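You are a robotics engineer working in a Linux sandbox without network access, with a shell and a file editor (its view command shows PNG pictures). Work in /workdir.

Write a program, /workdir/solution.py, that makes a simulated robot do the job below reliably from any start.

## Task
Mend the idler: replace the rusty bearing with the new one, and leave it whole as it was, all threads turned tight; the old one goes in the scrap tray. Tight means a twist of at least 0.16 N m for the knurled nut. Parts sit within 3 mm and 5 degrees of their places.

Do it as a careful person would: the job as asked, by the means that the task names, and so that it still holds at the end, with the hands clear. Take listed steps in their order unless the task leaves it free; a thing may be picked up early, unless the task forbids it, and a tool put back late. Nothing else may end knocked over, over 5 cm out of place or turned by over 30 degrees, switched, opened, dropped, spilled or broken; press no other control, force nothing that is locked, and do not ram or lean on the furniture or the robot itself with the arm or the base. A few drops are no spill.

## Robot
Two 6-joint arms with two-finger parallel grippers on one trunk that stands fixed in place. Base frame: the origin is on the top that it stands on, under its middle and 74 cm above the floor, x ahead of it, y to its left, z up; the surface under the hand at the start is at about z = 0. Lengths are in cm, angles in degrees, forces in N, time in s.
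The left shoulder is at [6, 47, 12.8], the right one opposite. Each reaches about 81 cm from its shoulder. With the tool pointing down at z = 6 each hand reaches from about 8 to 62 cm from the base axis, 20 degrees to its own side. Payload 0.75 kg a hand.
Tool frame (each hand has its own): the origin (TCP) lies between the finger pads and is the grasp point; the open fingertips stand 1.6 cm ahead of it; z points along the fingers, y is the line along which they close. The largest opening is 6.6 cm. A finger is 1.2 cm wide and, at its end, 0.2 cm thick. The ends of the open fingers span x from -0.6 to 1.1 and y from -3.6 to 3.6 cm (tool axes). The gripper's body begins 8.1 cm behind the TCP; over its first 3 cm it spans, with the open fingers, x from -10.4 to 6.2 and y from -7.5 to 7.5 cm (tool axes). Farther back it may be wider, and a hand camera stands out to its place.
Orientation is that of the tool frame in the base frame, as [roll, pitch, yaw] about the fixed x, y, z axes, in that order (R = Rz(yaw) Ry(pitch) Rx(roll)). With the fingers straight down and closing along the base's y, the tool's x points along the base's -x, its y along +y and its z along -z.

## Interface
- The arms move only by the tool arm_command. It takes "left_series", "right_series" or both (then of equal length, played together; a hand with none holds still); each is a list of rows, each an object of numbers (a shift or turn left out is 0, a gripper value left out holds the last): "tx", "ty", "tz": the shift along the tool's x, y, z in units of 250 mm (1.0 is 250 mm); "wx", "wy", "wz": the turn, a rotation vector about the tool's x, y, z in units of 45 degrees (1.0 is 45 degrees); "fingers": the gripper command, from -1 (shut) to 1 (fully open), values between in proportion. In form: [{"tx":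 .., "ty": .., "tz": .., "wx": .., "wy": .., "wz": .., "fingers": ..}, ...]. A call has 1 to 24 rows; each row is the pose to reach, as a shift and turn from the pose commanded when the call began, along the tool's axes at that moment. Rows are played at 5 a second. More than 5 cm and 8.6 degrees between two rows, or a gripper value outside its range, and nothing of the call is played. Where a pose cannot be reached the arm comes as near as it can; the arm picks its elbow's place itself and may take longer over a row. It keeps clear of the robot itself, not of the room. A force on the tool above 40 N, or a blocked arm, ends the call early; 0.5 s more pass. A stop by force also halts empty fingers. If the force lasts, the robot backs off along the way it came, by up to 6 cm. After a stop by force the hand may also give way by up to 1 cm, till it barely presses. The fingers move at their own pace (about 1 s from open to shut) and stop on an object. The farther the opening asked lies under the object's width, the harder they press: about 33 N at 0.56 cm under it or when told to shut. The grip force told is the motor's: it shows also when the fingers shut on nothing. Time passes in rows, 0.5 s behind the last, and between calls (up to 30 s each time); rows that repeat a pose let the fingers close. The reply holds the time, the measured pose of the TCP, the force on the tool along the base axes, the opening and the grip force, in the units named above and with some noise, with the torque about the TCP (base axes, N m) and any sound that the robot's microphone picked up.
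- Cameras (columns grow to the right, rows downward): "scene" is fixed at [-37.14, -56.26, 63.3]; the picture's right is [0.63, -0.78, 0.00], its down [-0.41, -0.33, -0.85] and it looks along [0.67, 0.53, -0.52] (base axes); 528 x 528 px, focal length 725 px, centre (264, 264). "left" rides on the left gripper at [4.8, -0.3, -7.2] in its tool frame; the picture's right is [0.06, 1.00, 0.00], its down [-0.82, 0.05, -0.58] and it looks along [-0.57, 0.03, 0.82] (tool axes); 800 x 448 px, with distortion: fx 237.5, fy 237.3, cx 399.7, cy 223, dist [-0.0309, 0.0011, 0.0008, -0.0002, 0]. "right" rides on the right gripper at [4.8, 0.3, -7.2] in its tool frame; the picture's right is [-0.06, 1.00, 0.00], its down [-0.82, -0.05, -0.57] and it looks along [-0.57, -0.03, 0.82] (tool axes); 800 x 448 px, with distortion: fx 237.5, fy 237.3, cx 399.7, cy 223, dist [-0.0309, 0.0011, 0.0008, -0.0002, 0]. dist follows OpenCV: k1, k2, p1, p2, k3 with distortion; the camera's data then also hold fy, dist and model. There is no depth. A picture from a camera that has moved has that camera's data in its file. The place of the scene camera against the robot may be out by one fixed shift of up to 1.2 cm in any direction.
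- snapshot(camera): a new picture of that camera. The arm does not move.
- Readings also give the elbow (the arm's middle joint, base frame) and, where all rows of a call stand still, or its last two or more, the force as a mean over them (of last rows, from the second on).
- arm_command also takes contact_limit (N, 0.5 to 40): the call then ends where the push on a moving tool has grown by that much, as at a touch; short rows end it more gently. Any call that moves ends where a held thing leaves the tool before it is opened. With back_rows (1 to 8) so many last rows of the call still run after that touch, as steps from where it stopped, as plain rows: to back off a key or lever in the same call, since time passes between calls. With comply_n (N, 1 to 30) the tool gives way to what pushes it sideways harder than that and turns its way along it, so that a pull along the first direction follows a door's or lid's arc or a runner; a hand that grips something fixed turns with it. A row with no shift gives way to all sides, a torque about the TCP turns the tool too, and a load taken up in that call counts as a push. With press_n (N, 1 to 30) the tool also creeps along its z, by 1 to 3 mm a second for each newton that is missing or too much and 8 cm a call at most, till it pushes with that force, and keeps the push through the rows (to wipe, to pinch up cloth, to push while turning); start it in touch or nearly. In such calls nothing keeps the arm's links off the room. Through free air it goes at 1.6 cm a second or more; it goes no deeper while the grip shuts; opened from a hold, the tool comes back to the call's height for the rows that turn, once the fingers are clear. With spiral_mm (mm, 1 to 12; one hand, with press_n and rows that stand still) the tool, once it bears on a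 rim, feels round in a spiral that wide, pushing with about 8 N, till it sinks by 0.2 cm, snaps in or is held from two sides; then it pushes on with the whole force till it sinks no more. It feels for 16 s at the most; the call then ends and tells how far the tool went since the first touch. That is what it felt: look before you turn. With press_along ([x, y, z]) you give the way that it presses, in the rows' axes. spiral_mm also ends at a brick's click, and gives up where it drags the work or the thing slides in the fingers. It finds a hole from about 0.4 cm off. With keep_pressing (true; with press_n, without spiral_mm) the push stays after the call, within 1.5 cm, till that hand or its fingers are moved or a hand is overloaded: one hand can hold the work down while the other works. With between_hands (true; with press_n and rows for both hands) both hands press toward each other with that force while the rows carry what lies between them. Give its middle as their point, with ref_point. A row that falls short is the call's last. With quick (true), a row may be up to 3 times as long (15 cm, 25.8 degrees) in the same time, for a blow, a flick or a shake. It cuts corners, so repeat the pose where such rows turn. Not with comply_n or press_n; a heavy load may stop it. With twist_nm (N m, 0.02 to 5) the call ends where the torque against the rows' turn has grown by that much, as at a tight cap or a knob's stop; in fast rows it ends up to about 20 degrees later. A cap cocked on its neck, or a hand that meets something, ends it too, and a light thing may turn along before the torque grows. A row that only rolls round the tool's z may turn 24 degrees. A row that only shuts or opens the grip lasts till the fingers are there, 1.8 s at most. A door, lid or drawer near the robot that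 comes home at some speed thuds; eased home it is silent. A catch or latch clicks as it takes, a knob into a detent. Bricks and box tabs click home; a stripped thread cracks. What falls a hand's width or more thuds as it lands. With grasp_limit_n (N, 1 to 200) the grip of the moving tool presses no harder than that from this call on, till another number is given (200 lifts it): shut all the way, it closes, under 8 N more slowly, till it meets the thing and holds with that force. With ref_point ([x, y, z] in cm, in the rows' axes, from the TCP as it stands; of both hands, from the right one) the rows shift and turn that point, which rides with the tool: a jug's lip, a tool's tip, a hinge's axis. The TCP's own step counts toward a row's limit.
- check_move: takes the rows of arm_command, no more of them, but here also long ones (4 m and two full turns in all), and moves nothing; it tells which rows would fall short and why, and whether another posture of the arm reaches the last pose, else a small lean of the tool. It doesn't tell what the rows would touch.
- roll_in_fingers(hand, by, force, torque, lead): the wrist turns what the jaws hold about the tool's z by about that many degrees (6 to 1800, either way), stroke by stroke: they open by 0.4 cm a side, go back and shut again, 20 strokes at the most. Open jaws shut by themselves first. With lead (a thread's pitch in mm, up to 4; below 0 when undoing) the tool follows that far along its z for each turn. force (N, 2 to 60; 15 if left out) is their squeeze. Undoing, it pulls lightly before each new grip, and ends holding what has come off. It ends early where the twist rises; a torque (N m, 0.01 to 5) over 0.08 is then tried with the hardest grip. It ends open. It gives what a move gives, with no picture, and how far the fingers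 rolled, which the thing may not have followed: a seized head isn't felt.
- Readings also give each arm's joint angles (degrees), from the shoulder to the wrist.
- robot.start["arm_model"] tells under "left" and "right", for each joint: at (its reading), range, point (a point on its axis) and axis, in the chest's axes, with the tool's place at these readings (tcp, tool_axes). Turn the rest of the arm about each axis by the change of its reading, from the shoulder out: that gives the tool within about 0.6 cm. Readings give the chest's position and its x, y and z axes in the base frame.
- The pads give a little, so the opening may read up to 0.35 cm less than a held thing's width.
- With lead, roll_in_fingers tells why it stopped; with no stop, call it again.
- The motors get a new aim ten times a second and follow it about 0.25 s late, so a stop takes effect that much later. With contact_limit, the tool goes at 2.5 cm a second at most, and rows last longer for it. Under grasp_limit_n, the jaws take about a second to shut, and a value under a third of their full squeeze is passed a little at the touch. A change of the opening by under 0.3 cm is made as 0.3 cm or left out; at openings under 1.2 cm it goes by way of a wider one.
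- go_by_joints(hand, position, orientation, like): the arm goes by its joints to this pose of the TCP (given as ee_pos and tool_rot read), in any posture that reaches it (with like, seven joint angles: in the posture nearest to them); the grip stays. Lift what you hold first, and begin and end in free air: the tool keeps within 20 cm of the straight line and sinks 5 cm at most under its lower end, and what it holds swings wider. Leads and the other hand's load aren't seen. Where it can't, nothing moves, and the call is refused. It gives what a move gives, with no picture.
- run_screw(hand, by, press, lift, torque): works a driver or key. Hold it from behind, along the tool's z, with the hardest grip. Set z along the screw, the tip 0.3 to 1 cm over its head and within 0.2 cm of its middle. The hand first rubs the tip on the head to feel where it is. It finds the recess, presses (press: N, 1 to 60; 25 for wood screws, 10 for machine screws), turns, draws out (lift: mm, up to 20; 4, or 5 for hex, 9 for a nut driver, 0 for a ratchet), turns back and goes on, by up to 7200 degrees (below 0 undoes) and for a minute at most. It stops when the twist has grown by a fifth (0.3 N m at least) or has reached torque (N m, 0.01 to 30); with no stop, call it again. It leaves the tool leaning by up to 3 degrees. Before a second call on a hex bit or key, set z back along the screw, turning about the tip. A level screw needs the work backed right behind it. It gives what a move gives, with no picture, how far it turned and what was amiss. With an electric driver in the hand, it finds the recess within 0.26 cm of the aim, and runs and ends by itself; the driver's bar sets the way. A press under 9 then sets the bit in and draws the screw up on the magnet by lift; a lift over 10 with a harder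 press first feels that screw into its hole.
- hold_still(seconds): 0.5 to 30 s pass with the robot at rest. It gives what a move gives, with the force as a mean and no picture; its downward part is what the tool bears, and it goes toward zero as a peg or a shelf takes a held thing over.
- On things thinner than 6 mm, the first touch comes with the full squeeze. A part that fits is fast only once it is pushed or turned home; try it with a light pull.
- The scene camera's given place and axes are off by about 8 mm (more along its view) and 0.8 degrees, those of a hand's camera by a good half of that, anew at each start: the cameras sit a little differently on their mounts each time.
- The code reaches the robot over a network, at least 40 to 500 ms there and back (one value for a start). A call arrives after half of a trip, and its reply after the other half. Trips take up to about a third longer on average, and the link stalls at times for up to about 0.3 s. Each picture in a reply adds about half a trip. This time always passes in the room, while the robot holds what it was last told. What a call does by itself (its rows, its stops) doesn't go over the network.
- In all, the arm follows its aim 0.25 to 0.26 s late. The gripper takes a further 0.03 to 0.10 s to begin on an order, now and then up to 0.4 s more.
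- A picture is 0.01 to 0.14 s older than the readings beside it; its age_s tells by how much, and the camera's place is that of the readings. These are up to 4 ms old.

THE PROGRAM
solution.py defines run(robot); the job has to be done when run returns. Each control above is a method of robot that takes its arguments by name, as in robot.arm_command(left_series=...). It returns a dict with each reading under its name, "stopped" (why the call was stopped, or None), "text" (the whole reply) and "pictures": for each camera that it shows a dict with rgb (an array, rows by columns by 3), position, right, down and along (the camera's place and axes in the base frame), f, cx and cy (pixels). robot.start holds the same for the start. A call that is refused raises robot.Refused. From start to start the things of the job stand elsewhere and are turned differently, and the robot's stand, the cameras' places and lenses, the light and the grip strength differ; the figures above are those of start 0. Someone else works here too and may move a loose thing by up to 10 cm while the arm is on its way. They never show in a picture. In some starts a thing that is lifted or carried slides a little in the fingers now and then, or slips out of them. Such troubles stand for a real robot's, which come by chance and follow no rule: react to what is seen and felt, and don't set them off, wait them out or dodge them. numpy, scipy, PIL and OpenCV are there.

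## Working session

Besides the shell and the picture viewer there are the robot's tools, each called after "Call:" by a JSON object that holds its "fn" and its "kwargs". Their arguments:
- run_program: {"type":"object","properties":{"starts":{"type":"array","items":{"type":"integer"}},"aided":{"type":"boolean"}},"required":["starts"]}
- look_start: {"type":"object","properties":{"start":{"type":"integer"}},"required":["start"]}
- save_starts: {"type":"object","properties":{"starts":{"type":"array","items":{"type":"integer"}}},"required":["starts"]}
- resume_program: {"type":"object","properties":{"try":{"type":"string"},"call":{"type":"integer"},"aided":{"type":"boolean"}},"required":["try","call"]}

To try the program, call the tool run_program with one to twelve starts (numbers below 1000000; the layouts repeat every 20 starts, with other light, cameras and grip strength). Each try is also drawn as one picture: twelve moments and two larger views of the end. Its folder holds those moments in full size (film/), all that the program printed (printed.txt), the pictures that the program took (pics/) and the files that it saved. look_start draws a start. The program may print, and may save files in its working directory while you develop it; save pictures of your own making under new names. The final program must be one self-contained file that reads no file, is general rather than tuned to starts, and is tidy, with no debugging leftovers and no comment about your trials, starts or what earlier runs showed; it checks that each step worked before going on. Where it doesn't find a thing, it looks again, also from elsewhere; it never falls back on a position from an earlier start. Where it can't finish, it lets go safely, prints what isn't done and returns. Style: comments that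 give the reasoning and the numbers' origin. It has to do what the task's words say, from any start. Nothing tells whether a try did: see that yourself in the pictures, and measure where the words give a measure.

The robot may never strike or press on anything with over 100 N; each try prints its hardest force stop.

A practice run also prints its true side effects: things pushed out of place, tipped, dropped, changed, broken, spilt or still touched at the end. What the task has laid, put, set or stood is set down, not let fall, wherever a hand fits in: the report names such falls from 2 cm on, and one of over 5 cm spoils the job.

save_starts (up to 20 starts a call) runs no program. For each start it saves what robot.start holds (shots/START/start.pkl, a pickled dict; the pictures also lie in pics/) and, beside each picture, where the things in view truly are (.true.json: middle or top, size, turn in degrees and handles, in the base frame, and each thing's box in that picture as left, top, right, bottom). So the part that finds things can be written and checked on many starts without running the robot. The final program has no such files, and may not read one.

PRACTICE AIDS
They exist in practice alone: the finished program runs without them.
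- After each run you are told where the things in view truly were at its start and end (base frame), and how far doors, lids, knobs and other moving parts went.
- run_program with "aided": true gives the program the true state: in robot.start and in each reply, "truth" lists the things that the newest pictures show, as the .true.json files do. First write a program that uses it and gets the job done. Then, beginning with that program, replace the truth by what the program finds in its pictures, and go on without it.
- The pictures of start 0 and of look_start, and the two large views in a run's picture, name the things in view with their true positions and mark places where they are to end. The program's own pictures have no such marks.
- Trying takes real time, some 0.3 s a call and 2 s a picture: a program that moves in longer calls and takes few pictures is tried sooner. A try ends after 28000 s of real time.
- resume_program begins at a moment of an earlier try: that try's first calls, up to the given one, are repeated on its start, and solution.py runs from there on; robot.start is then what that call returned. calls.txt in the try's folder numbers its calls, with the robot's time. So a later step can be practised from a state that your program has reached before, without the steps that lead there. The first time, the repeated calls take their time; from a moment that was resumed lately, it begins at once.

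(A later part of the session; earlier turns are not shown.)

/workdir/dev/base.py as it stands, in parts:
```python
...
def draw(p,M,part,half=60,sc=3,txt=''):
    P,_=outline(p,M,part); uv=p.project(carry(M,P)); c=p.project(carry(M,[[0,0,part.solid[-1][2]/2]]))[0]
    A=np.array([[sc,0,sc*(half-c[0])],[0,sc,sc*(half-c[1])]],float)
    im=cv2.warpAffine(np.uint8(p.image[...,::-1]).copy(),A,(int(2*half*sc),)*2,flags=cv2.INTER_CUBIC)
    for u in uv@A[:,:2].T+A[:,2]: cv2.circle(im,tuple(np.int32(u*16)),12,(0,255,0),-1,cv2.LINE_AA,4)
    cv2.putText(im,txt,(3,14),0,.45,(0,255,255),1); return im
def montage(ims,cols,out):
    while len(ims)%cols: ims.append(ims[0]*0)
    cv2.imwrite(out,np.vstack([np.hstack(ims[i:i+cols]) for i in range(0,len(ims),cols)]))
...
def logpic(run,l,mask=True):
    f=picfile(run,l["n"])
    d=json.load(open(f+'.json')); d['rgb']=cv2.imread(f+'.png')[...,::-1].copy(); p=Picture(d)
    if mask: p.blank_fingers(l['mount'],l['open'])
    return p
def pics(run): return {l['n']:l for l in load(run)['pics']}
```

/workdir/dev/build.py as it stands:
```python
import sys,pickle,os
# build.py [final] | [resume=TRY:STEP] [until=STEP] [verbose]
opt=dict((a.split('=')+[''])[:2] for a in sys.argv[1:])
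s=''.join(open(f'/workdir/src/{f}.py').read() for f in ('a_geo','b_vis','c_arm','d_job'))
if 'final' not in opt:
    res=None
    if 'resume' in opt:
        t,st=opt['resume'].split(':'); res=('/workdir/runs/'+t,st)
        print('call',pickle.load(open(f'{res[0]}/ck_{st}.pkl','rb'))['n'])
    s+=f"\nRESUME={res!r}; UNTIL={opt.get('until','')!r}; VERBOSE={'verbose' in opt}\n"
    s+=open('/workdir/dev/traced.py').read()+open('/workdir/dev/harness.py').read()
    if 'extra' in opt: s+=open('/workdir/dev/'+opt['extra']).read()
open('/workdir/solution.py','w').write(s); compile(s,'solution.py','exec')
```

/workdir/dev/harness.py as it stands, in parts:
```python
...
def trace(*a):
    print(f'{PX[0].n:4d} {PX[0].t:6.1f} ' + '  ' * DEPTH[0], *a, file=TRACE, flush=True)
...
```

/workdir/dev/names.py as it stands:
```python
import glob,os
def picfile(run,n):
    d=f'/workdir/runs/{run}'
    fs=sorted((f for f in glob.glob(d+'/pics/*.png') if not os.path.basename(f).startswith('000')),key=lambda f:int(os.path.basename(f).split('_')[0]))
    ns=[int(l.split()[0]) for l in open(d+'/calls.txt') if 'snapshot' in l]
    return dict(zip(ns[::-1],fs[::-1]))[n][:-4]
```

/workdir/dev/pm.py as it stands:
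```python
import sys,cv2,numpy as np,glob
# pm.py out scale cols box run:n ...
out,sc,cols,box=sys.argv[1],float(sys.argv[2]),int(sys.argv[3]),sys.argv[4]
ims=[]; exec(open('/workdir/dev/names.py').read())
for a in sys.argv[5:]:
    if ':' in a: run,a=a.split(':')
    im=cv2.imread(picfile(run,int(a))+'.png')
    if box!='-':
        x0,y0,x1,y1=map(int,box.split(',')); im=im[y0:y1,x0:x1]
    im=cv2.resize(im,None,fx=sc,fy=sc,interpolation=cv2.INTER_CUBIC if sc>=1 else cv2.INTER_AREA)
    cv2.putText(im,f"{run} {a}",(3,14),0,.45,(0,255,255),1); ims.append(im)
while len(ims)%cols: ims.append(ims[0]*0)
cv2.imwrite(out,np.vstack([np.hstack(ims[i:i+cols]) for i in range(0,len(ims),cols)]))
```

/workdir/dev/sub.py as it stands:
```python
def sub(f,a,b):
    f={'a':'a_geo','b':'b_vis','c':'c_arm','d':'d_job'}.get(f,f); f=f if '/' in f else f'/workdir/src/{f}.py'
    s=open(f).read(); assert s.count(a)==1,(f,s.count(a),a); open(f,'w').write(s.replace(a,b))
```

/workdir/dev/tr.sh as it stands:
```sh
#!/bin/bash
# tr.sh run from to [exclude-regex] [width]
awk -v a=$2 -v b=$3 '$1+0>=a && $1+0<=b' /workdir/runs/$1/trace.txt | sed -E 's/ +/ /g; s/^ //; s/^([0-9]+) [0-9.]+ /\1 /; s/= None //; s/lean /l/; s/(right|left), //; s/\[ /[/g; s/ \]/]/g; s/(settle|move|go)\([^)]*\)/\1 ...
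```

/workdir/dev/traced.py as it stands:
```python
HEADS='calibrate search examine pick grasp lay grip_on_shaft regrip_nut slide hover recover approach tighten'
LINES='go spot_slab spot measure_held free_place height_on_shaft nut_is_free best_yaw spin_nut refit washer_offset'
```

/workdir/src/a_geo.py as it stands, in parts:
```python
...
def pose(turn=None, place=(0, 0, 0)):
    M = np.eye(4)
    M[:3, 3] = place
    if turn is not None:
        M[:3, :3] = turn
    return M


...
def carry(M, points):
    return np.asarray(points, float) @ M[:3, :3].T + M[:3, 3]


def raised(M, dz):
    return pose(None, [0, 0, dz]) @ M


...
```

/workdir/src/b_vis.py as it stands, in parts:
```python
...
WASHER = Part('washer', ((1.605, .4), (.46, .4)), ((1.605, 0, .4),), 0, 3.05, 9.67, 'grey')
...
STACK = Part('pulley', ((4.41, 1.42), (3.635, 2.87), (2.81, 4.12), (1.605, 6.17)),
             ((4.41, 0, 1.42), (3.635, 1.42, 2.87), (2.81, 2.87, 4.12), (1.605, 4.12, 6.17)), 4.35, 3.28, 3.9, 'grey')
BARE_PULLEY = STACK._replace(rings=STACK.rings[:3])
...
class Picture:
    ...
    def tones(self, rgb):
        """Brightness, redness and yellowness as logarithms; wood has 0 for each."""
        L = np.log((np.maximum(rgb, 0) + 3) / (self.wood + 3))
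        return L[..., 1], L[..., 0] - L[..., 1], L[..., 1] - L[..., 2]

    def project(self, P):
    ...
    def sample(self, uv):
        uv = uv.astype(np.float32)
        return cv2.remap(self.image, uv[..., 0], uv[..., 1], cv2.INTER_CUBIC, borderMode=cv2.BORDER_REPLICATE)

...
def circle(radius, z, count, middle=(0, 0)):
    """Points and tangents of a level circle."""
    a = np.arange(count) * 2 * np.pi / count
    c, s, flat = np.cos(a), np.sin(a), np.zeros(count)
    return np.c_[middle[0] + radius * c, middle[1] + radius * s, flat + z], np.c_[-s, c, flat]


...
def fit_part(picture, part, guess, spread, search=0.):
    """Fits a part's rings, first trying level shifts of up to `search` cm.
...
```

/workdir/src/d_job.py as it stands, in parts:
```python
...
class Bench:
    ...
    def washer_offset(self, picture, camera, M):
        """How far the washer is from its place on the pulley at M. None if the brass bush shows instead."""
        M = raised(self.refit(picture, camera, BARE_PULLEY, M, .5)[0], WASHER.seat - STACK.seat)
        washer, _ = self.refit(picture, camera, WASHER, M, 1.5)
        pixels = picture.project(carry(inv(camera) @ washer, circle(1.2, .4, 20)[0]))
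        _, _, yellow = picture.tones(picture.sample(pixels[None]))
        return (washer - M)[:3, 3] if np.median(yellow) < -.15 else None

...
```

```bash
cd /workdir && grep -E "TRUE idler|=====|STOPPED|TROUBLE|SOUND" runs/029_start102/trace.txt | cut -c1-160; dev/tr.sh 029_start102 249 417 "sighted|move|settle|TRUE (step|flan|end|knur|rusty)" | grep -v " \. tip" | cut -c1-150 | head -120
```

```text
   0    0.0  ===== survey
   4    8.4          TRUE idler bracket [19.1, -6.1, 5.5] 0 -112.0
  31   64.4  ===== nutoff
 134  241.6  ===== stackoff
 192  311.3  ===== scrap
 219  362.4          TRUE idler bracket [19.1, -6.1, 5.5] 0 -111.0
 249  417.4  ===== newon
 413  699.1          TRUE idler bracket [19.1, -6.1, 5.5] 0 -112.0
 417  705.4  ===== stackon
 473  769.8          TRUE idler bracket [19.1, -6.1, 5.5] 0 -111.0
 482  778.7  ===== nuton
 533  858.0              TRUE idler bracket [19.1, -6.1, 5.5] 0 -112.0
 588  966.6      STOPPED stopped in row 17 (right hand): the torque grew by the amount asked; the commanded pose is now the measured one F [-3.3, -6.6, -0.4]
 609  991.9  ===== rest
249 refit() = ([24.32 -25.69 0.49]/0.0,0.74) 
249 < lay tip [4.77 -19.2 4.34] l0.6 q5 -1 open 3.87 Mz 0.03 
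249 ===== newon
250 go tip [15.31 -30.98 28.17] l0.2 q5 18 open 3.87 Mz -0.01 
252 go tip [7.91 38.86 15.27] l0.4 q5 -1 open 4.99 Mz 0.01 
253 spot() = [28.14 33.19 0.96]/2.5 
253 < search = [28.14 33.19 0.96]/2.5 tip [7.91 38.86 15.27] l0.4 q5 -1 open 4.99 Mz 0.01 
254 go tip [8.02 39.7 5.34] l10.3 q5 57 open 4.99 Mz -0.10 
257 go tip [7.33 38.79 5.26] l10.1 q5 -60 open 4.99 Mz 0.08 
258 < examine = [28.07 33.09 1.07]/0.0 tip [7.33 38.79 5.26] l10.1 q5 -60 open 4.99 Mz 0.08 
260 go tip [8.24 38.85 6.47] l0.2 q5 -1 open 4.39 Mz 0.06 
261 refit() = ([28.12 33.19 1.09]/0.0,0.85) 
264 refit() = ([28.11 33.2 1.04]/0.1,0.81) 
267 refit() = ([28.12 33.19 1.01]/0.1,0.77) 
268 grip(new bearing, [28.12 33.19 1.01]/0.1, 200) = True tip [8.22 38.88 1.24] l0.1 q5 -1 open 2.81 Mz -0.05 part [8.19 38.89 1.01]/0.0 
270 TRUE new bearing [27.8, 32.6, 3.2] 0 0
270 measure_held(left) = True tip [8.12 38.86 3.02] l0.3 q5 -1 open 2.81 Mz 0.04 part [8.07 38.9 2.88]/1.3 held [0.06 0. 0.14]/1.6
270 < grasp = True tip [8.12 38.86 3.02] l0.3 q5 -1 open 2.81 Mz 0.04 part [8.07 38.9 2.88]/1.3 
270 < pick tip [8.12 38.86 3.02] l0.3 q5 -1 open 2.81 Mz 0.04 part [8.07 38.9 2.88]/1.3 
270 free_place(5, [2]) = [11. 6. 0.]/0.0 
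272 go tip [-8.85 11.7 2.59] l1.8 q5 -73 open 2.81 Mz -0.01 part [-8.91 11.71 2.45]/0.3 
273 TRUE new bearing [10.5, 5.7, 2.8] 2 0
273 measure_held(left) = True tip [-8.85 11.7 2.59] l1.8 q5 -73 open 2.81 Mz -0.01 part [-8.83 11.7 2.36]/1.6 held [-0.02 0. 0.23]/0.2
281 lower([10.98 6. -1.27]/0.2) = True tip [-9. 11.66 0.3] l0.2 q5 -76 open 2.78 Mz -0.03 part [-8.98 11.66 0.07]/0.1 
285 TRUE new bearing [10.4, 5.7, 0.6] 0 0
285 refit() = ([10.89 5.91 0.09]/0.1,0.61) 
285 < lay tip [-8.91 11.77 3.67] l0.4 q5 -75 open 3.90 Mz 0.03 
287 go tip [15.17 43.43 28.02] l0.4 q5 -19 open 3.90 Mz 0.05 
290 go tip [-9.32 10.03 14.46] l0.4 q5 -0 open 4.97 Mz 0.00 
291 spot() = [11.05 5.43 0.05]/0.6 
291 < search = [11.05 5.43 0.05]/0.6 tip [-9.32 10.03 14.46] l0.4 q5 -0 open 4.97 Mz 0.00 
292 go tip [-10.15 11.09 10.] l2.5 q5 47 open 4.97 Mz 0.02 
295 go tip [-7.89 11.25 4.44] l10.2 q5 -83 open 4.97 Mz 0.06 
296 TRUE new bearing [6.8, 12.9, 0.6] 0 0
296 < examine tip [-7.89 11.25 4.44] l10.2 q5 -83 open 4.97 Mz 0.06 
296 < pick tip [-7.89 11.25 4.44] l10.2 q5 -83 open 4.97 Mz 0.06 
298 go tip [-8.99 9.6 14.54] l0.4 q5 0 open 4.97 Mz 0.08 
299 TRUE new bearing [6.2, 14.2, 0.6] 0 0
299 spot() = [6.86 14.03 0.05]/4.1 
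299 < search = [6.86 14.03 0.05]/4.1 tip [-8.99 9.6 14.54] l0.4 q5 0 open 4.97 Mz 0.08 
299 < pick tip [-8.99 9.6 14.54] l0.4 q5 0 open 4.97 Mz 0.08 
301 go tip [15.28 -31.21 27.99] l0.3 q5 17 open 4.97 Mz 0.02 
304 go tip [-13.5 21.21 15.53] l0.2 q5 -1 open 4.99 Mz -0.01 
305 spot() = [6.68 14.39 0.09]/1.8 
305 < search = [6.68 14.39 0.09]/1.8 tip [-13.5 21.21 15.53] l0.2 q5 -1 open 4.99 Mz -0.01 
306 go tip [-12.68 20.88 5.45] l10.5 q5 56 open 4.99 Mz -0.11 
309 go tip [-13.99 20.6 5.25] l10.2 q5 -58 open 4.99 Mz 0.00 
310 < examine = [6.7 14.3 -0.16]/0.0 tip [-13.99 20.6 5.25] l10.2 q5 -58 open 4.99 Mz 0.00 
312 go tip [-13.13 20.08 5.14] l0.3 q5 -16 open 4.50 Mz 0.02 
313 refit() = ([6.71 14.33 -0.14]/0.1,0.67) 
315 refit() = ([6.7 14.35 -0.09]/0.1,0.64) 
322 refit() = ([6.69 14.3 -0.09]/0.1,0.58) 
323 grip(new bearing, [6.69 14.3 -0.09]/0.1, 200) = True tip [-13.25 20.2 0.18] l0.6 q5 -15 open 2.86 Mz -0.05 part [-13.21 20.05 -0.09]/0.6 
325 TRUE new bearing [6.2, 14.2, 2.5] 0 0
325 measure_held(left) = True tip [-13.24 20.25 2.08] l0.3 q5 -15 open 2.86 Mz 0.03 part [-13.22 20.21 1.99]/0.4 held [-0.04 0.01 0.09]/0.3
325 < grasp = True tip [-13.24 20.25 2.08] l0.3 q5 -15 open 2.86 Mz 0.03 part [-13.22 20.21 1.99]/0.4 
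325 < pick tip [-13.24 20.25 2.08] l0.3 q5 -15 open 2.86 Mz 0.03 part [-13.22 20.21 1.99]/0.4 
325 free_place(5, [2]) = [11. 6. 0.]/0.0 
327 go tip [-8.91 11.82 2.54] l0.4 q5 -75 open 2.83 Mz -0.01 part [-8.87 11.82 2.45]/0.2 
328 TRUE new bearing [10.5, 5.8, 2.9] 1 0
328 measure_held(left) = True tip [-8.91 11.82 2.54] l0.4 q5 -75 open 2.83 Mz -0.01 part [-8.87 11.82 2.45]/0.4 held [-0.05 0. 0.09]/0.2
335 lower([10.95 6.01 -1.41]/0.2) = True tip [-8.91 11.74 0.19] l0.3 q5 -75 open 2.83 Mz 0.05 part [-8.87 11.73 0.09]/0.2 
339 TRUE new bearing [10.5, 5.7, 0.6] 0 0
339 refit() = ([11.11 5.91 0.01]/0.0,0.66) 
339 < lay tip [-8.88 11.52 3.66] l0.7 q5 -75 open 3.85 Mz 0.01 
341 go tip [15.01 43.33 28.02] l0.2 q5 -19 open 3.85 Mz 0.03 
344 go tip [-8.79 10.59 14.94] l0.2 q5 0 open 4.97 Mz -0.02 
345 spot() = [11.17 5.41 0.05]/0.7 
345 < search = [11.17 5.41 0.05]/0.7 tip [-8.79 10.59 14.94] l0.2 q5 0 open 4.97 Mz -0.02 
346 go tip [-9.83 10.81 9.76] l2.3 q5 47 open 4.97 Mz 0.03 
349 go tip [-7.85 11.74 4.48] l10.5 q5 -82 open 4.97 Mz 0.07 
350 < examine = [11.22 5.32 0.29]/0.0 tip [-7.85 11.74 4.48] l10.5 q5 -82 open 4.97 Mz 0.07 
353 go tip [-8.48 11.61 5.57] l0.2 q5 30 open 4.47 Mz 0.03 
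354 refit() = ([11.08 5.33 0.12]/0.0,0.70) 
356 refit() = ([11.07 5.29 0.23]/0.1,0.68) 
362 refit() = ([11.04 5.28 0.24]/0.1,0.63) 
363 grip(new bearing, [11.04 5.28 0.24]/0.1, 200) = True tip [-8.68 11.5 0.57] l0.4 q5 30 open 2.89 Mz -0.02 part [-8.53 11.69 0.24]/0.1 
365 TRUE new bearing [10.6, 5.7, 2.6] 0 0
365 measure_held(right) = True tip [-8.68 11.61 2.6] l0.3 q5 30 open 2.89 Mz -0.04 part [-8.48 11.86 2.23]/0.3 held [-0.32 -0.02 0.38]/0.6
365 < grasp = True tip [-8.68 11.61 2.6] l0.3 q5 30 open 2.89 Mz -0.04 part [-8.48 11.86 2.23]/0.3 
365 < pick tip [-8.68 11.61 2.6] l0.3 q5 30 open 2.89 Mz -0.04 part [-8.48 11.86 2.23]/0.3 
366 measure_held(right) = True tip [-8.68 11.61 2.6] l0.3 q5 30 open 2.89 Mz -0.04 part [-8.47 11.87 2.22]/0.1 held [-0.34 -0.01 0.39]/0.3
367 go tip [-0.29 -0.31 12.16] l0.2 q5 1 open 2.89 Mz -0.05 part [-0.17 0. 11.78]/0.1 
368 TRUE new bearing [19.0, -6.0, 12.2] 0 0
368 < approach = pic tip [-0.32 -0.31 12.16] l0.2 q5 1 open 2.89 Mz -0.05 part [-0.2 0. 11.78]/0.1 
368 measure_held(pic) = True tip [-0.32 -0.31 12.16] l0.2 q5 1 open 2.89 Mz -0.05 part [-0.21 -0.02 11.81]/0.6 held [-0.31 -0. 0.35]/0.7
370 TRUE new bearing [19.3, -6.1, 11.8] 0 0
370 measure_held(pic) = True tip [-0.01 -0.34 11.68] l0.6 q5 -0 open 2.89 Mz 0.00 part [0.1 -0.05 11.33]/0.1 held [-0.31 -0. 0.35]/0.7
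374 TRUE new bearing [19.2, -6.0, 11.6] 1 0
374 measure_held(pic) = True tip [-0.09 -0.31 11.52] l1.0 q5 -0 open 2.89 Mz 0.09 part [0.01 -0.01 11.17]/0.6 held [-0.31 -0. 0.36]/0.7
374 < hover tip [-0.09 -0.31 11.52] l1.0 q5 -0 open 2.89 Mz 0.09 part [0.01 -0.01 11.17]/0.6 
376 TRUE new bearing [19.2, -6.1, 10.5] 1 0
376 measure_held(pic) = True tip [-0.04 -0.4 10.45] l0.9 q5 -0 open 2.89 Mz -0.02 part [0.07 -0.1 10.09]/0.4 held [-0.31 -0.01 0.36]/0.7
386 TRUE new bearing [19.1, -6.1, 10.6] 1 0
386 measure_held(pic) = True tip [-0.17 -0.35 10.52] l1.3 q5 1 open 2.89 Mz -0.01 part [-0.05 -0.06 10.16]/0.5 held [-0.31 -0.01 0.36]/0.8
393 TRUE new bearing [19.2, -6.1, 10.5] 1 0
393 measure_held(pic) = True tip [-0.1 -0.34 10.41] l1.5 q5 1 open 2.89 Mz 0.02 part [0.01 -0.04 10.05]/0.7 held [-0.31 -0.01 0.36]/0.8
393 < hover tip [-0.1 -0.34 10.41] l1.5 q5 1 open 2.89 Mz 0.02 part [0.01 -0.04 10.05]/0.7 
399 lower([19.51 -6.77 9.56]/0.8) = True tip [-0.08 -0.32 9.84] l1.2 q5 -0 open 2.89 Mz 0.01 part [0.02 -0.02 9.49]/0.4 
401 TRUE new bearing [19.1, -6.1, 9.1] 0 0
403 TRUE new bearing [19.1, -6.1, 8.5] 0 0
403 < slide = 8.04 tip [-0.15 -0.36 8.39] l0.7 q5 -1 open 2.89 Mz 0.19 part [-0.05 -0.06 8.04]/0.1 
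405 TRUE new bearing [19.1, -6.1, 7.6] 0 0
407 TRUE new bearing [19.1, -6.1, 6.6] 1 0
409 TRUE new bearing [19.1, -6.1, 5.3] 0 0
411 TRUE new bearing [19.1, -6.1, 3.9] 1 0
413 TRUE idler bracket [19.1, -6.1, 5.5] 0 -112.0
413 TRUE new bearing [19.1, -6.1, 3.4] 0 0
413 < slide = 2.59 tip [-0.08 -0.33 2.95] l1.0 q5 -3 open 2.89 Mz 0.20 part [0.02 -0.03 2.59]/0.2 
417 height_on_shaft(new bearing, 0.10) = 3.07 tip [-0.05 -0.41 12.82] l1.0 q5 -3 open 4.08 Mz 0.04 
417 ===== stackon
```

```bash
cd /workdir && dev/tr.sh 029_start104 372 392 | grep -v " \. tip" | cut -c1-170 | tail -30; grep -h "washer_offset" runs/02[7-9]*/trace.txt | sed 's/tip.*//; s/washer_offset.*) =/=/' | cut -c1-70 | tr -s ' ' | paste - - - -
```

```text
372 TRUE step pulley [22.5, 5.6, 10.1] 1 0
372 TRUE flanged bush [22.5, 5.6, 12.1] 1 0
372 sighted True shift [-0. 0.01 0.01]
374 TRUE step pulley [22.5, 5.6, 9.1] 0 0
374 TRUE flanged bush [22.5, 5.6, 11.1] 0 0
374 sighted True shift [-0.01 -0.02 -0.02]
376 TRUE step pulley [22.5, 5.6, 7.4] 0 0
376 TRUE flanged bush [22.5, 5.6, 9.4] 0 0
376 sighted True shift [-0.02 -0.01 0.02]
378 TRUE step pulley [22.5, 5.6, 6.4] 0 0
378 TRUE flanged bush [22.5, 5.6, 8.4] 0 0
378 sighted True shift [-0. -0.02 -0.]
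380 sighted True shift [-0. -0.01 0.]
382 sighted True shift [-0. 0.01 0.]
382 < slide = 3.87 tip [-0. 0.2 8.1] l0.3 q5 28 open 3.21 Mz 0.09 part [0.02 -0.03 3.87]/0.3 
385 move tip [0.05 0.15 12.93] l0.4 q5 28 open 4.51 Mz 0.00 
386 sighted True shift [0.02 0.06 -0.01]
386 height_on_shaft(pulley, 0.10) = 3.88 tip [-0.01 0.18 12.92] l0.4 q5 28 open 4.51 Mz 0.00 
387 washer_offset(pic, [22.38 9.64 21.48]/35.0, [21.9 4.95 3.9]/0.0) tip [-0.01 0.18 12.92] l0.4 q5 28 open 4.51 Mz 0.00 
389 go tip [0.01 0.13 13.04] l0.3 q5 28 open 4.51 Mz 0.02 
390 sighted True shift [-0.03 -0.02 -0.04]
390 < approach = pic tip [0.03 0.1 13.] l0.3 q5 28 open 4.51 Mz 0.02 
390 settle tip [0.03 0.1 13.] l0.3 q5 28 open 4.51 Mz 0.02 
391 move tip [0.04 0.16 10.67] l0.2 q5 28 open 4.51 Mz 0.04 
392 sighted True shift [0.03 -0.02 0.02]
 322 552.9 = [-0.02 0.01 -0.14] 	 381 621.4 = [0. 0.03 0.02] 	 311 532.9 = [ 0.05 -0.02 -0.13] 	 371 597.2 = [-0.05 -0.03 -0.01] 
 366 618.4 = [-0.02 0.05 -0.03] 	 417 676.6 = [-0.01 0.04 0.06] 	 324 581.0 = [-0.05 0.02 -0.04] 	 372 636.1 = [-0.05 0.05 0.04] 
 393 739.4 = [ 0.02 -0.01 -0.2 ] 	 448 806.9 = [ 0.02 0.03 -0.14] 	 353 683.5 = [ 0.04 -0.02 -0.19] 	 408 757.3 = [ 0.07 0.07 -0.12] 
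 293 537.8 = [-0. -0.03 -0.2 ] 	 348 600.6 = [-0.02 0.05 -0.02] 	 218 380.2 = None 	 267 450.6 = [-0.11 0.01 -0.03] 
 445 763.5 = [-0.09 0.03 -0.03] 	 500 826.7 = [-0.01 0.08 0.04] 	 349 636.5 = [ 0.06 -0.02 -0.15] 	 410 708.2 = [ 0.04 0.03 -0.04] 
 353 612.0 = [-0.03 -0.03 0.01] 	 420 682.8 = [ 0.01 -0.04 0.02] 	 422 712.4 = [ 0.09 0.04 -0.11] 	 482 778.7 = [ 0.02 0.09 -0.09] 
 319 552.0 = [-0.04 0.02 -0.06] 	 376 613.3 = [-0.01 0.02 0.02] 	 324 620.2 = [-0.05 -0.03 -0.03] 	 387 698.4 = None 
 451 782.0 = [-0.12 0.16 0.01] 	 511 860.2 = [0.01 0.06 0.07] 	 393 691.0 = [-0.01 0.01 -0.01] 	 450 758.6 = [ 0.04 0.04 -0.08] 
 313 582.4 = [-0.01 0.03 0.04] 	 367 646.1 = [-0.01 0.08 0.04] 	 409 697.0 = [-0. 0.05 -0.01] 	 471 765.8 = [ 0.03 -0.01 0.07] 
 332 575.9 = [-0.01 -0. -0.13] 	 399 650.6 = [0.01 0.04 0.02] 	 346 617.4 = [-0.01 0. -0.04] 	 404 684.3 = [0. 0.01 0.06] 
 310 592.4 = [-0.05 0.02 -0.04] 	 364 660.0 = [-0.01 0.03 0.07] 		
```

```bash
cd /workdir && cat > dev/t36.py <<'E'
exec(open('/workdir/dev/base.py').read())
import re
def refit(picture, camera, part, M, search):
    M, share = fit_part(picture, part, inv(camera) @ M, (1, 1, .4, .3, .3, .01), search)
    return camera @ M, share
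ims=[]
for run in sorted(glob.glob('/workdir/runs/02[3-9]*')):
    run=run.split('/')[-1]
    try: L=pics(run)
    except Exception: continue
    for line in open(f'/workdir/runs/{run}/trace.txt'):
        if 'washer_offset(' in line:
            n=int(line.split()[0]); v=re.findall(r'\[([^\]]*)\]/',line)[1]; M=pose(None,np.array(v.split(),float))
            a=L[n]; p=logpic(run,a); cam=a['cam']
            M = raised(refit(p, cam, BARE_PULLEY, M, .5)[0], WASHER.seat - STACK.seat)
            w,s = refit(p, cam, WASHER, M, 1.5)
            px = p.project(carry(inv(cam) @ w, circle(1.2, .4, 20)[0]))
            rgb=p.sample(px[None]); b,r,y=[np.median(x) for x in p.tones(rgb)]
            print(run[:13].ljust(13),n,f'b {b:.2f} r {r:.2f} y {y:.2f} s {s:.2f}',np.median(rgb[0],0).round(),p.wood, '<<<' if y>-.35 else '')
            if y>-.35: ims.append(draw(p,inv(cam)@w,WASHER,60,2.5,f'{run[:12]} {n} {y:.2f}'))
montage(ims,5,'/workdir/tmp/m.png')
E
python3 dev/t36.py | sort -k8 -n | awk 'NR<=4 || NR%6==0 || /<<</'
```

```text
029_start113  346 b -0.93 r -0.17 y -0.46 s 0.82 [55. 50. 49.] [164. 133.  85.] 
024_start8    256 b -0.99 r -0.17 y -0.44 s 0.62 [55. 50. 47.] [175. 141.  86.] 
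025_start17   423 b -1.02 r -0.17 y -0.44 s 0.66 [49. 47. 44.] [166. 134.  82.] 
027_start12   322 b -0.83 r -0.18 y -0.44 s 0.79 [63. 60. 57.] [179. 141.  86.] 
027_start18   417 b -1.09 r -0.18 y -0.44 s 0.63 [46. 45. 43.] [171. 140.  87.] 
025_start15   407 b -1.19 r -0.13 y -0.43 s 0.74 [40. 38. 42.] [155. 130.  86.] 
028_start19   267 b -0.81 r -0.18 y -0.43 s 0.84 [61. 61. 59.] [171. 140.  89.] 
029_start115  364 b -1.07 r -0.16 y -0.43 s 0.69 [43. 39. 37.] [153. 118.  71.] 
025_start18   426 b -1.10 r -0.17 y -0.42 s 0.66 [51. 49. 46.] [187. 153.  95.] 
029_start103  319 b -1.13 r -0.15 y -0.42 s 0.82 [38. 33. 29.] [146. 110.  64.] 
027_start14   311 b -1.35 r -0.15 y -0.41 s 0.80 [32. 32. 30.] [161. 130.  84.] 
029_start108  313 b -1.12 r -0.17 y -0.41 s 0.87 [61. 59. 58.] [224. 186. 122.] 
029_start115  310 b -1.20 r -0.17 y -0.40 s 0.88 [38. 34. 30.] [156. 119.  72.] 
029_start104  387 b -0.31 r -0.01 y -0.01 s 0.54 [120.  97.  56.] [171. 133.  83.] <<<
028_start19   218 b 0.07 r 0.01 y 0.15 s 0.55 [182. 154.  75.] [176. 144.  91.] <<<
024_start8    151 b -0.35 r 0.04 y 0.17 s 0.44 [130. 100.  55.] [176. 143.  88.] <<<
025_start19   264 b -0.75 r 0.10 y 0.56 s 0.72 [79. 59. 19.] [156. 129.  81.] <<<
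025_start19   165 b -0.67 r 0.11 y 0.57 s 0.60 [93. 69. 25.] [167. 139.  90.] <<<
```

View /workdir/tmp/m.png

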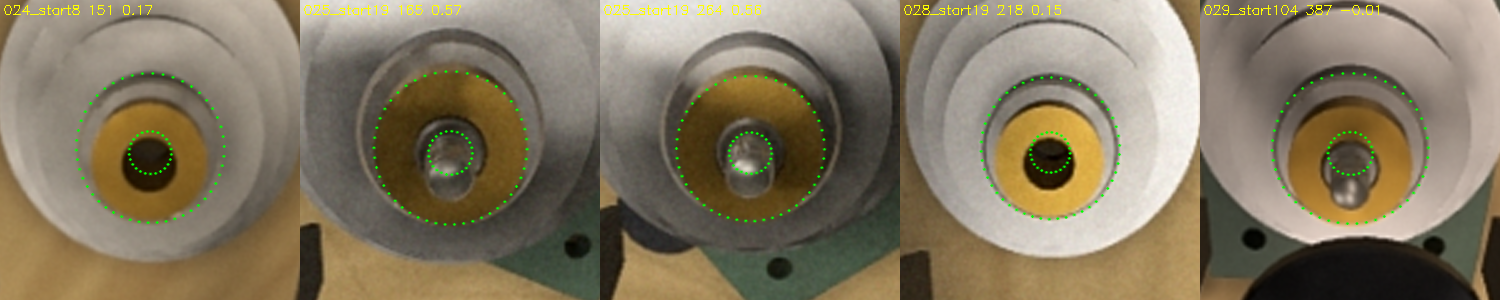

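```bash
cd /workdir && dev/tr.sh 029_start104 335 372 "sighted|flanged" | cut -c1-170 | tail -62; python3 dev/pm.py tmp/m.png 1.2 3 200,60,600,380 029_start104:370 378 386 387 394 413
```

```text
335 measure_held(left) = True tip [16. 10.14 5.89] l0.5 q5 0 open 3.21 Mz -0.03 part [16.16 10.04 1.65]/0.7 held [-0.22 0.05 4.23]/0.3
336 . tip [0.52 0.64 16.66] l0.7 q5 28 open 3.21 Mz 0.00 part [0.57 0.38 12.43]/0.7 F [-5.7 16.1 -9.8]
337 . tip [-0.05 0.24 16.62] l0.7 q5 29 open 3.21 Mz 0.01 part [-0.02 -0.03 12.39]/0.7 F [-5.4 16.6 -10.5]
337 go tip [-0.05 0.24 16.62] l0.7 q5 29 open 3.21 Mz 0.01 part [-0.02 -0.03 12.39]/0.7 
338 TRUE step pulley [22.4, 5.7, 14.9] 1 0
338 TRUE end washer [22.4, 5.7, 18.4] 1 0
338 < approach = pic tip [-0.07 0.3 16.58] l0.7 q5 29 open 3.21 Mz 0.01 part [-0.03 0.03 12.35]/0.7 
338 measure_held(pic) = True tip [-0.07 0.3 16.58] l0.7 q5 29 open 3.21 Mz 0.01 part [-0.03 0.03 12.35]/0.7 held [-0.21 0.05 4.24]/0.3
339 . tip [0.12 0.28 15.35] l0.2 q5 29 open 3.21 Mz 0.03 part [0.15 0.06 11.11]/0.5 F [-0.8 1.8 -0.7]
339 move tip [0.12 0.28 15.35] l0.2 q5 29 open 3.21 Mz 0.03 part [0.15 0.06 11.11]/0.5 
340 TRUE step pulley [22.6, 5.6, 13.7] 0 0
340 TRUE end washer [22.6, 5.6, 17.1] 0 0
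340 measure_held(pic) = True tip [0.14 0.26 15.35] l0.2 q5 29 open 3.21 Mz 0.03 part [0.17 0.04 11.11]/0.5 held [-0.21 0.05 4.24]/0.3
341 . tip [0.06 0.24 15.3] l0.2 q5 29 open 3.21 Mz 0.02 part [0.07 0.01 11.06]/0.1 F [4.7 -13.5 -2.5]
342 . tip [0.06 0.24 15.3] l0.2 q5 29 open 3.21 Mz 0.04 part [0.07 0.01 11.06]/0.1 F [5.9 -14.5 -2.6]
343 . tip [-0.03 0.19 15.38] l0.6 q5 29 open 3.21 Mz 0.03 part [-0.04 -0.05 11.14]/0.2 F [6.4 -17.8 -1.3]
343 settle tip [-0.03 0.19 15.38] l0.6 q5 29 open 3.21 Mz 0.03 part [-0.04 -0.05 11.14]/0.2 
344 TRUE step pulley [22.4, 5.6, 13.7] 0 0
344 TRUE end washer [22.4, 5.6, 17.2] 0 0
344 measure_held(pic) = True tip [-0.02 0.19 15.39] l0.6 q5 29 open 3.21 Mz 0.03 part [-0.04 -0.05 11.15]/0.2 held [-0.21 0.05 4.25]/0.3
344 < hover tip [-0.02 0.19 15.39] l0.6 q5 29 open 3.21 Mz 0.03 part [-0.04 -0.05 11.15]/0.2 
345 . tip [0.09 0.23 14.47] l0.3 q5 29 open 3.21 Mz -0.01 part [0.12 0. 10.23]/0.5 F [1.3 -2. 1.7]
345 move tip [0.09 0.23 14.47] l0.3 q5 29 open 3.21 Mz -0.01 part [0.12 0. 10.23]/0.5 
346 TRUE step pulley [22.6, 5.6, 12.8] 1 0
346 TRUE end washer [22.5, 5.6, 16.3] 1 0
346 measure_held(pic) = True tip [0.09 0.24 14.48] l0.3 q5 29 open 3.21 Mz -0.01 part [0.13 0.01 10.25]/0.5 held [-0.21 0.05 4.24]/0.3
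347 . tip [-0.08 0.19 14.3] l0.3 q5 28 open 3.21 Mz 0.00 part [-0.05 -0.04 10.06]/0.4 F [-1.1 -0.3 0.2]
348 . tip [0.06 0.23 14.14] l0.4 q5 28 open 3.21 Mz 0.03 part [0.1 0.02 9.91]/0.7 F [-1.7 5.4 -4.1]
349 . tip [-0.11 0.26 14.1] l0.1 q5 28 open 3.21 Mz 0.00 part [-0.09 0.05 9.86]/0.4 F [3.2 -9.5 -5.]
350 . tip [-0.07 0.27 14.11] l0.2 q5 29 open 3.21 Mz 0.03 part [-0.05 0.07 9.87]/0.5 F [1.1 -6. -9.]
351 . tip [0.09 0.24 14.29] l0.6 q5 29 open 3.21 Mz -0.02 part [0.15 0.01 10.05]/0.8 F [4.5 -11. -5.6]
352 . tip [-0. 0.19 14.35] l0.5 q5 28 open 3.21 Mz -0.06 part [0.05 -0.05 10.12]/0.7 F [2. -6.8 -8.]
352 settle tip [-0. 0.19 14.35] l0.5 q5 28 open 3.21 Mz -0.06 part [0.05 -0.05 10.12]/0.7 
353 TRUE step pulley [22.5, 5.6, 12.7] 1 0
353 TRUE end washer [22.4, 5.6, 16.2] 1 0
353 measure_held(pic) = True tip [-0.02 0.19 14.37] l0.5 q5 28 open 3.21 Mz -0.06 part [0.03 -0.05 10.13]/0.7 held [-0.21 0.05 4.24]/0.4
353 < hover tip [-0.02 0.19 14.37] l0.5 q5 28 open 3.21 Mz -0.06 part [0.03 -0.05 10.13]/0.7 
354 . tip [0.17 0.24 14.22] l0.2 q5 28 open 3.21 Mz 0.00 part [0.2 0.02 9.99]/0.4 F [-6.6 14.6 -8.7]
355 . tip [0.21 0.21 14.17] l0.4 q5 29 open 3.21 Mz 0.02 part [0.24 -0.03 9.94]/0.5 F [4.5 -13.9 -0.7]
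356 . tip [0.19 0.23 13.96] l0.3 q5 29 open 3.21 Mz -0.06 part [0.22 -0.01 9.73]/0.4 F [-3. 6.9 1.2]
357 . tip [0.18 0.23 13.96] l0.3 q5 29 open 3.21 Mz 0.11 part [0.21 -0.01 9.73]/0.4 F [3. -6.1 8.]
358 . tip [0.2 0.18 13.95] l0.4 q5 29 open 3.21 Mz 0.07 part [0.23 -0.07 9.72]/0.5 F [3.4 -10. 14.8]
358 lower([21.93 5.19 13.43]/0.4) = True tip [0.2 0.18 13.95] l0.4 q5 29 open 3.21 Mz 0.07 part [0.23 -0.07 9.72]/0.5 
359 . tip [0.18 0.18 13.95] l0.9 q5 29 open 3.21 Mz 0.04 part [0.23 -0.1 9.72]/0.8 F [4.9 -9.8 13.1]
360 TRUE step pulley [22.7, 5.6, 12.3] 1 0
360 TRUE end washer [22.6, 5.6, 15.7] 1 0
361 . tip [0.22 0.21 13.96] l1.2 q5 29 open 3.21 Mz 0.02 part [0.27 -0.09 9.73]/1.1 F [4.4 -9. 16.5]
363 . tip [0.23 0.2 13.97] l1.2 q5 29 open 3.21 Mz 0.01 part [0.28 -0.1 9.74]/1.1 F [4.4 -8.4 15.9]
365 . tip [0.23 0.2 13.97] l1.2 q5 29 open 3.21 Mz -0.01 part [0.28 -0.1 9.74]/1.1 F [5.1 -8.6 18.1]
367 . tip [-0.02 0.29 13.01] l0.2 q5 29 open 3.21 Mz -0.02 part [-0.02 0.07 8.77]/0.3 F [1.9 -4.8 3.2]
368 TRUE step pulley [22.4, 5.6, 11.3] 0 0
369 . tip [-0.03 0.27 12.05] l0.2 q5 28 open 3.21 Mz -0.01 part [-0.02 0.05 7.81]/0.3 F [2.8 -6.2 3.3]
370 TRUE step pulley [22.4, 5.6, 10.4] 0 0
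370 < slide = 7.83 tip [-0.03 0.27 12.06] l0.2 q5 28 open 3.21 Mz -0.01 part [-0.02 0.05 7.83]/0.3 
371 . tip [0.03 0.22 11.75] l0.3 q5 29 open 3.21 Mz 0.07 part [0.05 -0.02 7.52]/0.3 F [-0.4 -0.9 2.8]
372 TRUE step pulley [22.5, 5.6, 10.1] 1 0
```

View /workdir/tmp/m.png

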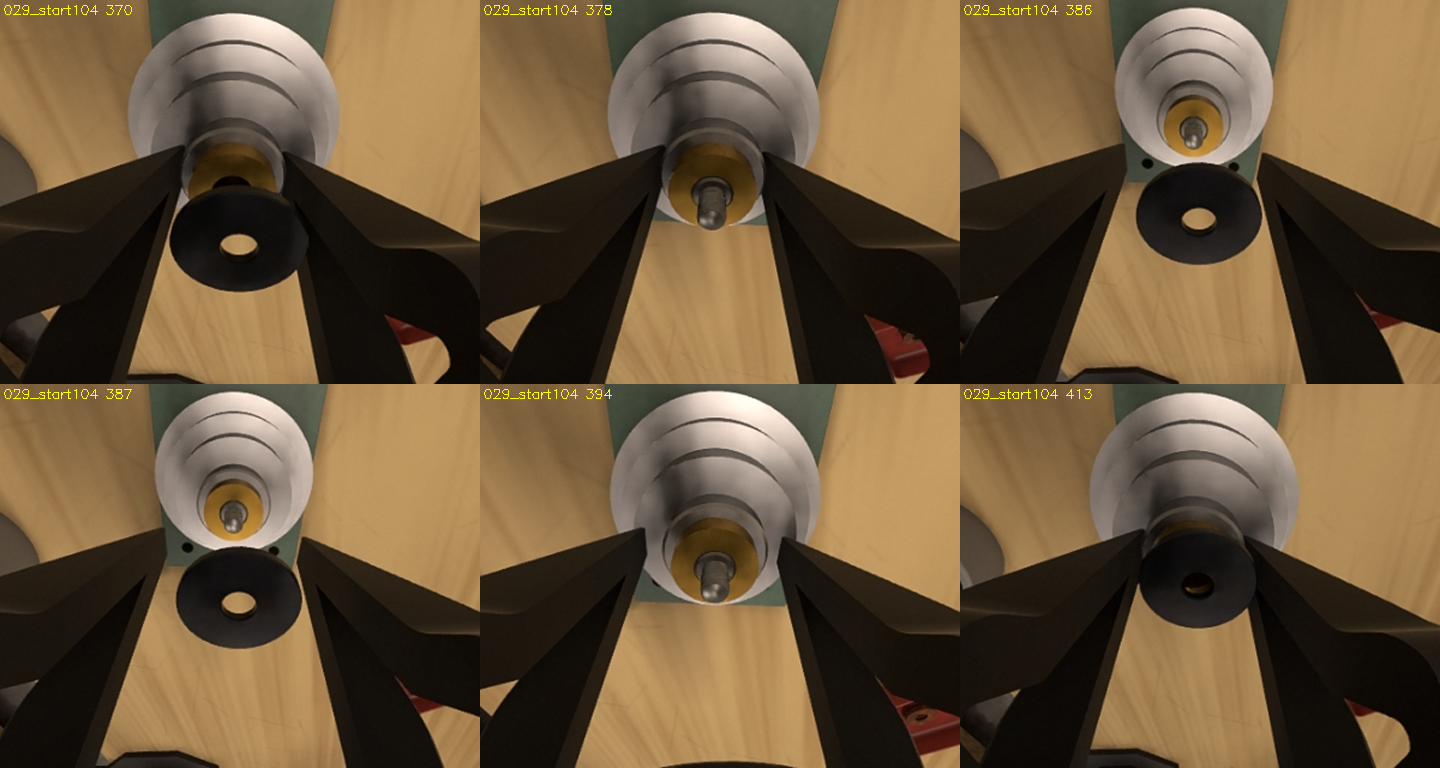

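```bash
cd /workdir && sed -i 's/b,r,y=\[np.median(x) for x in p.tones(rgb)\]/b,r,y=[np.percentile(x,70) for x in p.tones(rgb)]/' dev/t36.py && python3 dev/t36.py | sort -k8 -n | tail -12
```

```text
028_start2    410 b -0.99 r -0.16 y -0.37 s 0.68 [25. 25. 26.] [155. 129.  82.] 
029_start102  422 b -1.24 r -0.15 y -0.37 s 0.87 [28. 28. 26.] [148. 119.  73.] 
029_start115  310 b -1.16 r -0.14 y -0.37 s 0.88 [38. 34. 30.] [156. 119.  72.] 
029_start102  482 b -1.09 r -0.16 y -0.36 s 0.54 [21. 21. 20.] [172. 139.  85.] 
029_start103  319 b -1.12 r -0.13 y -0.36 s 0.82 [38. 33. 29.] [146. 110.  64.] 
025_start14   352 b -1.09 r -0.13 y -0.35 s 0.80 [36. 34. 34.] [154. 123.  79.] 
029_start109  409 b -1.02 r -0.17 y -0.34 s 0.86 [39. 38. 33.] [151. 118.  71.] <<<
028_start19   218 b 0.16 r 0.04 y 0.39 s 0.55 [182. 154.  75.] [176. 144.  91.] <<<
029_start104  387 b -0.15 r 0.07 y 0.41 s 0.54 [120.  97.  56.] [171. 133.  83.] <<<
024_start8    151 b -0.23 r 0.10 y 0.49 s 0.44 [130. 100.  55.] [176. 143.  88.] <<<
025_start19   165 b -0.59 r 0.12 y 0.62 s 0.60 [93. 69. 25.] [167. 139.  90.] <<<
025_start19   264 b -0.59 r 0.12 y 0.63 s 0.72 [79. 59. 19.] [156. 129.  81.] <<<
```

```bash
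cd /workdir && python3 - <<'E'
exec(open('/workdir/dev/sub.py').read())
sub('d',"if np.median(yellow) < -.15 else None","if np.percentile(yellow, 70) < 0 else None  # steel has -0.4, brass 0.4")
E
python3 dev/build.py verbose
```

```text
(no output)
```

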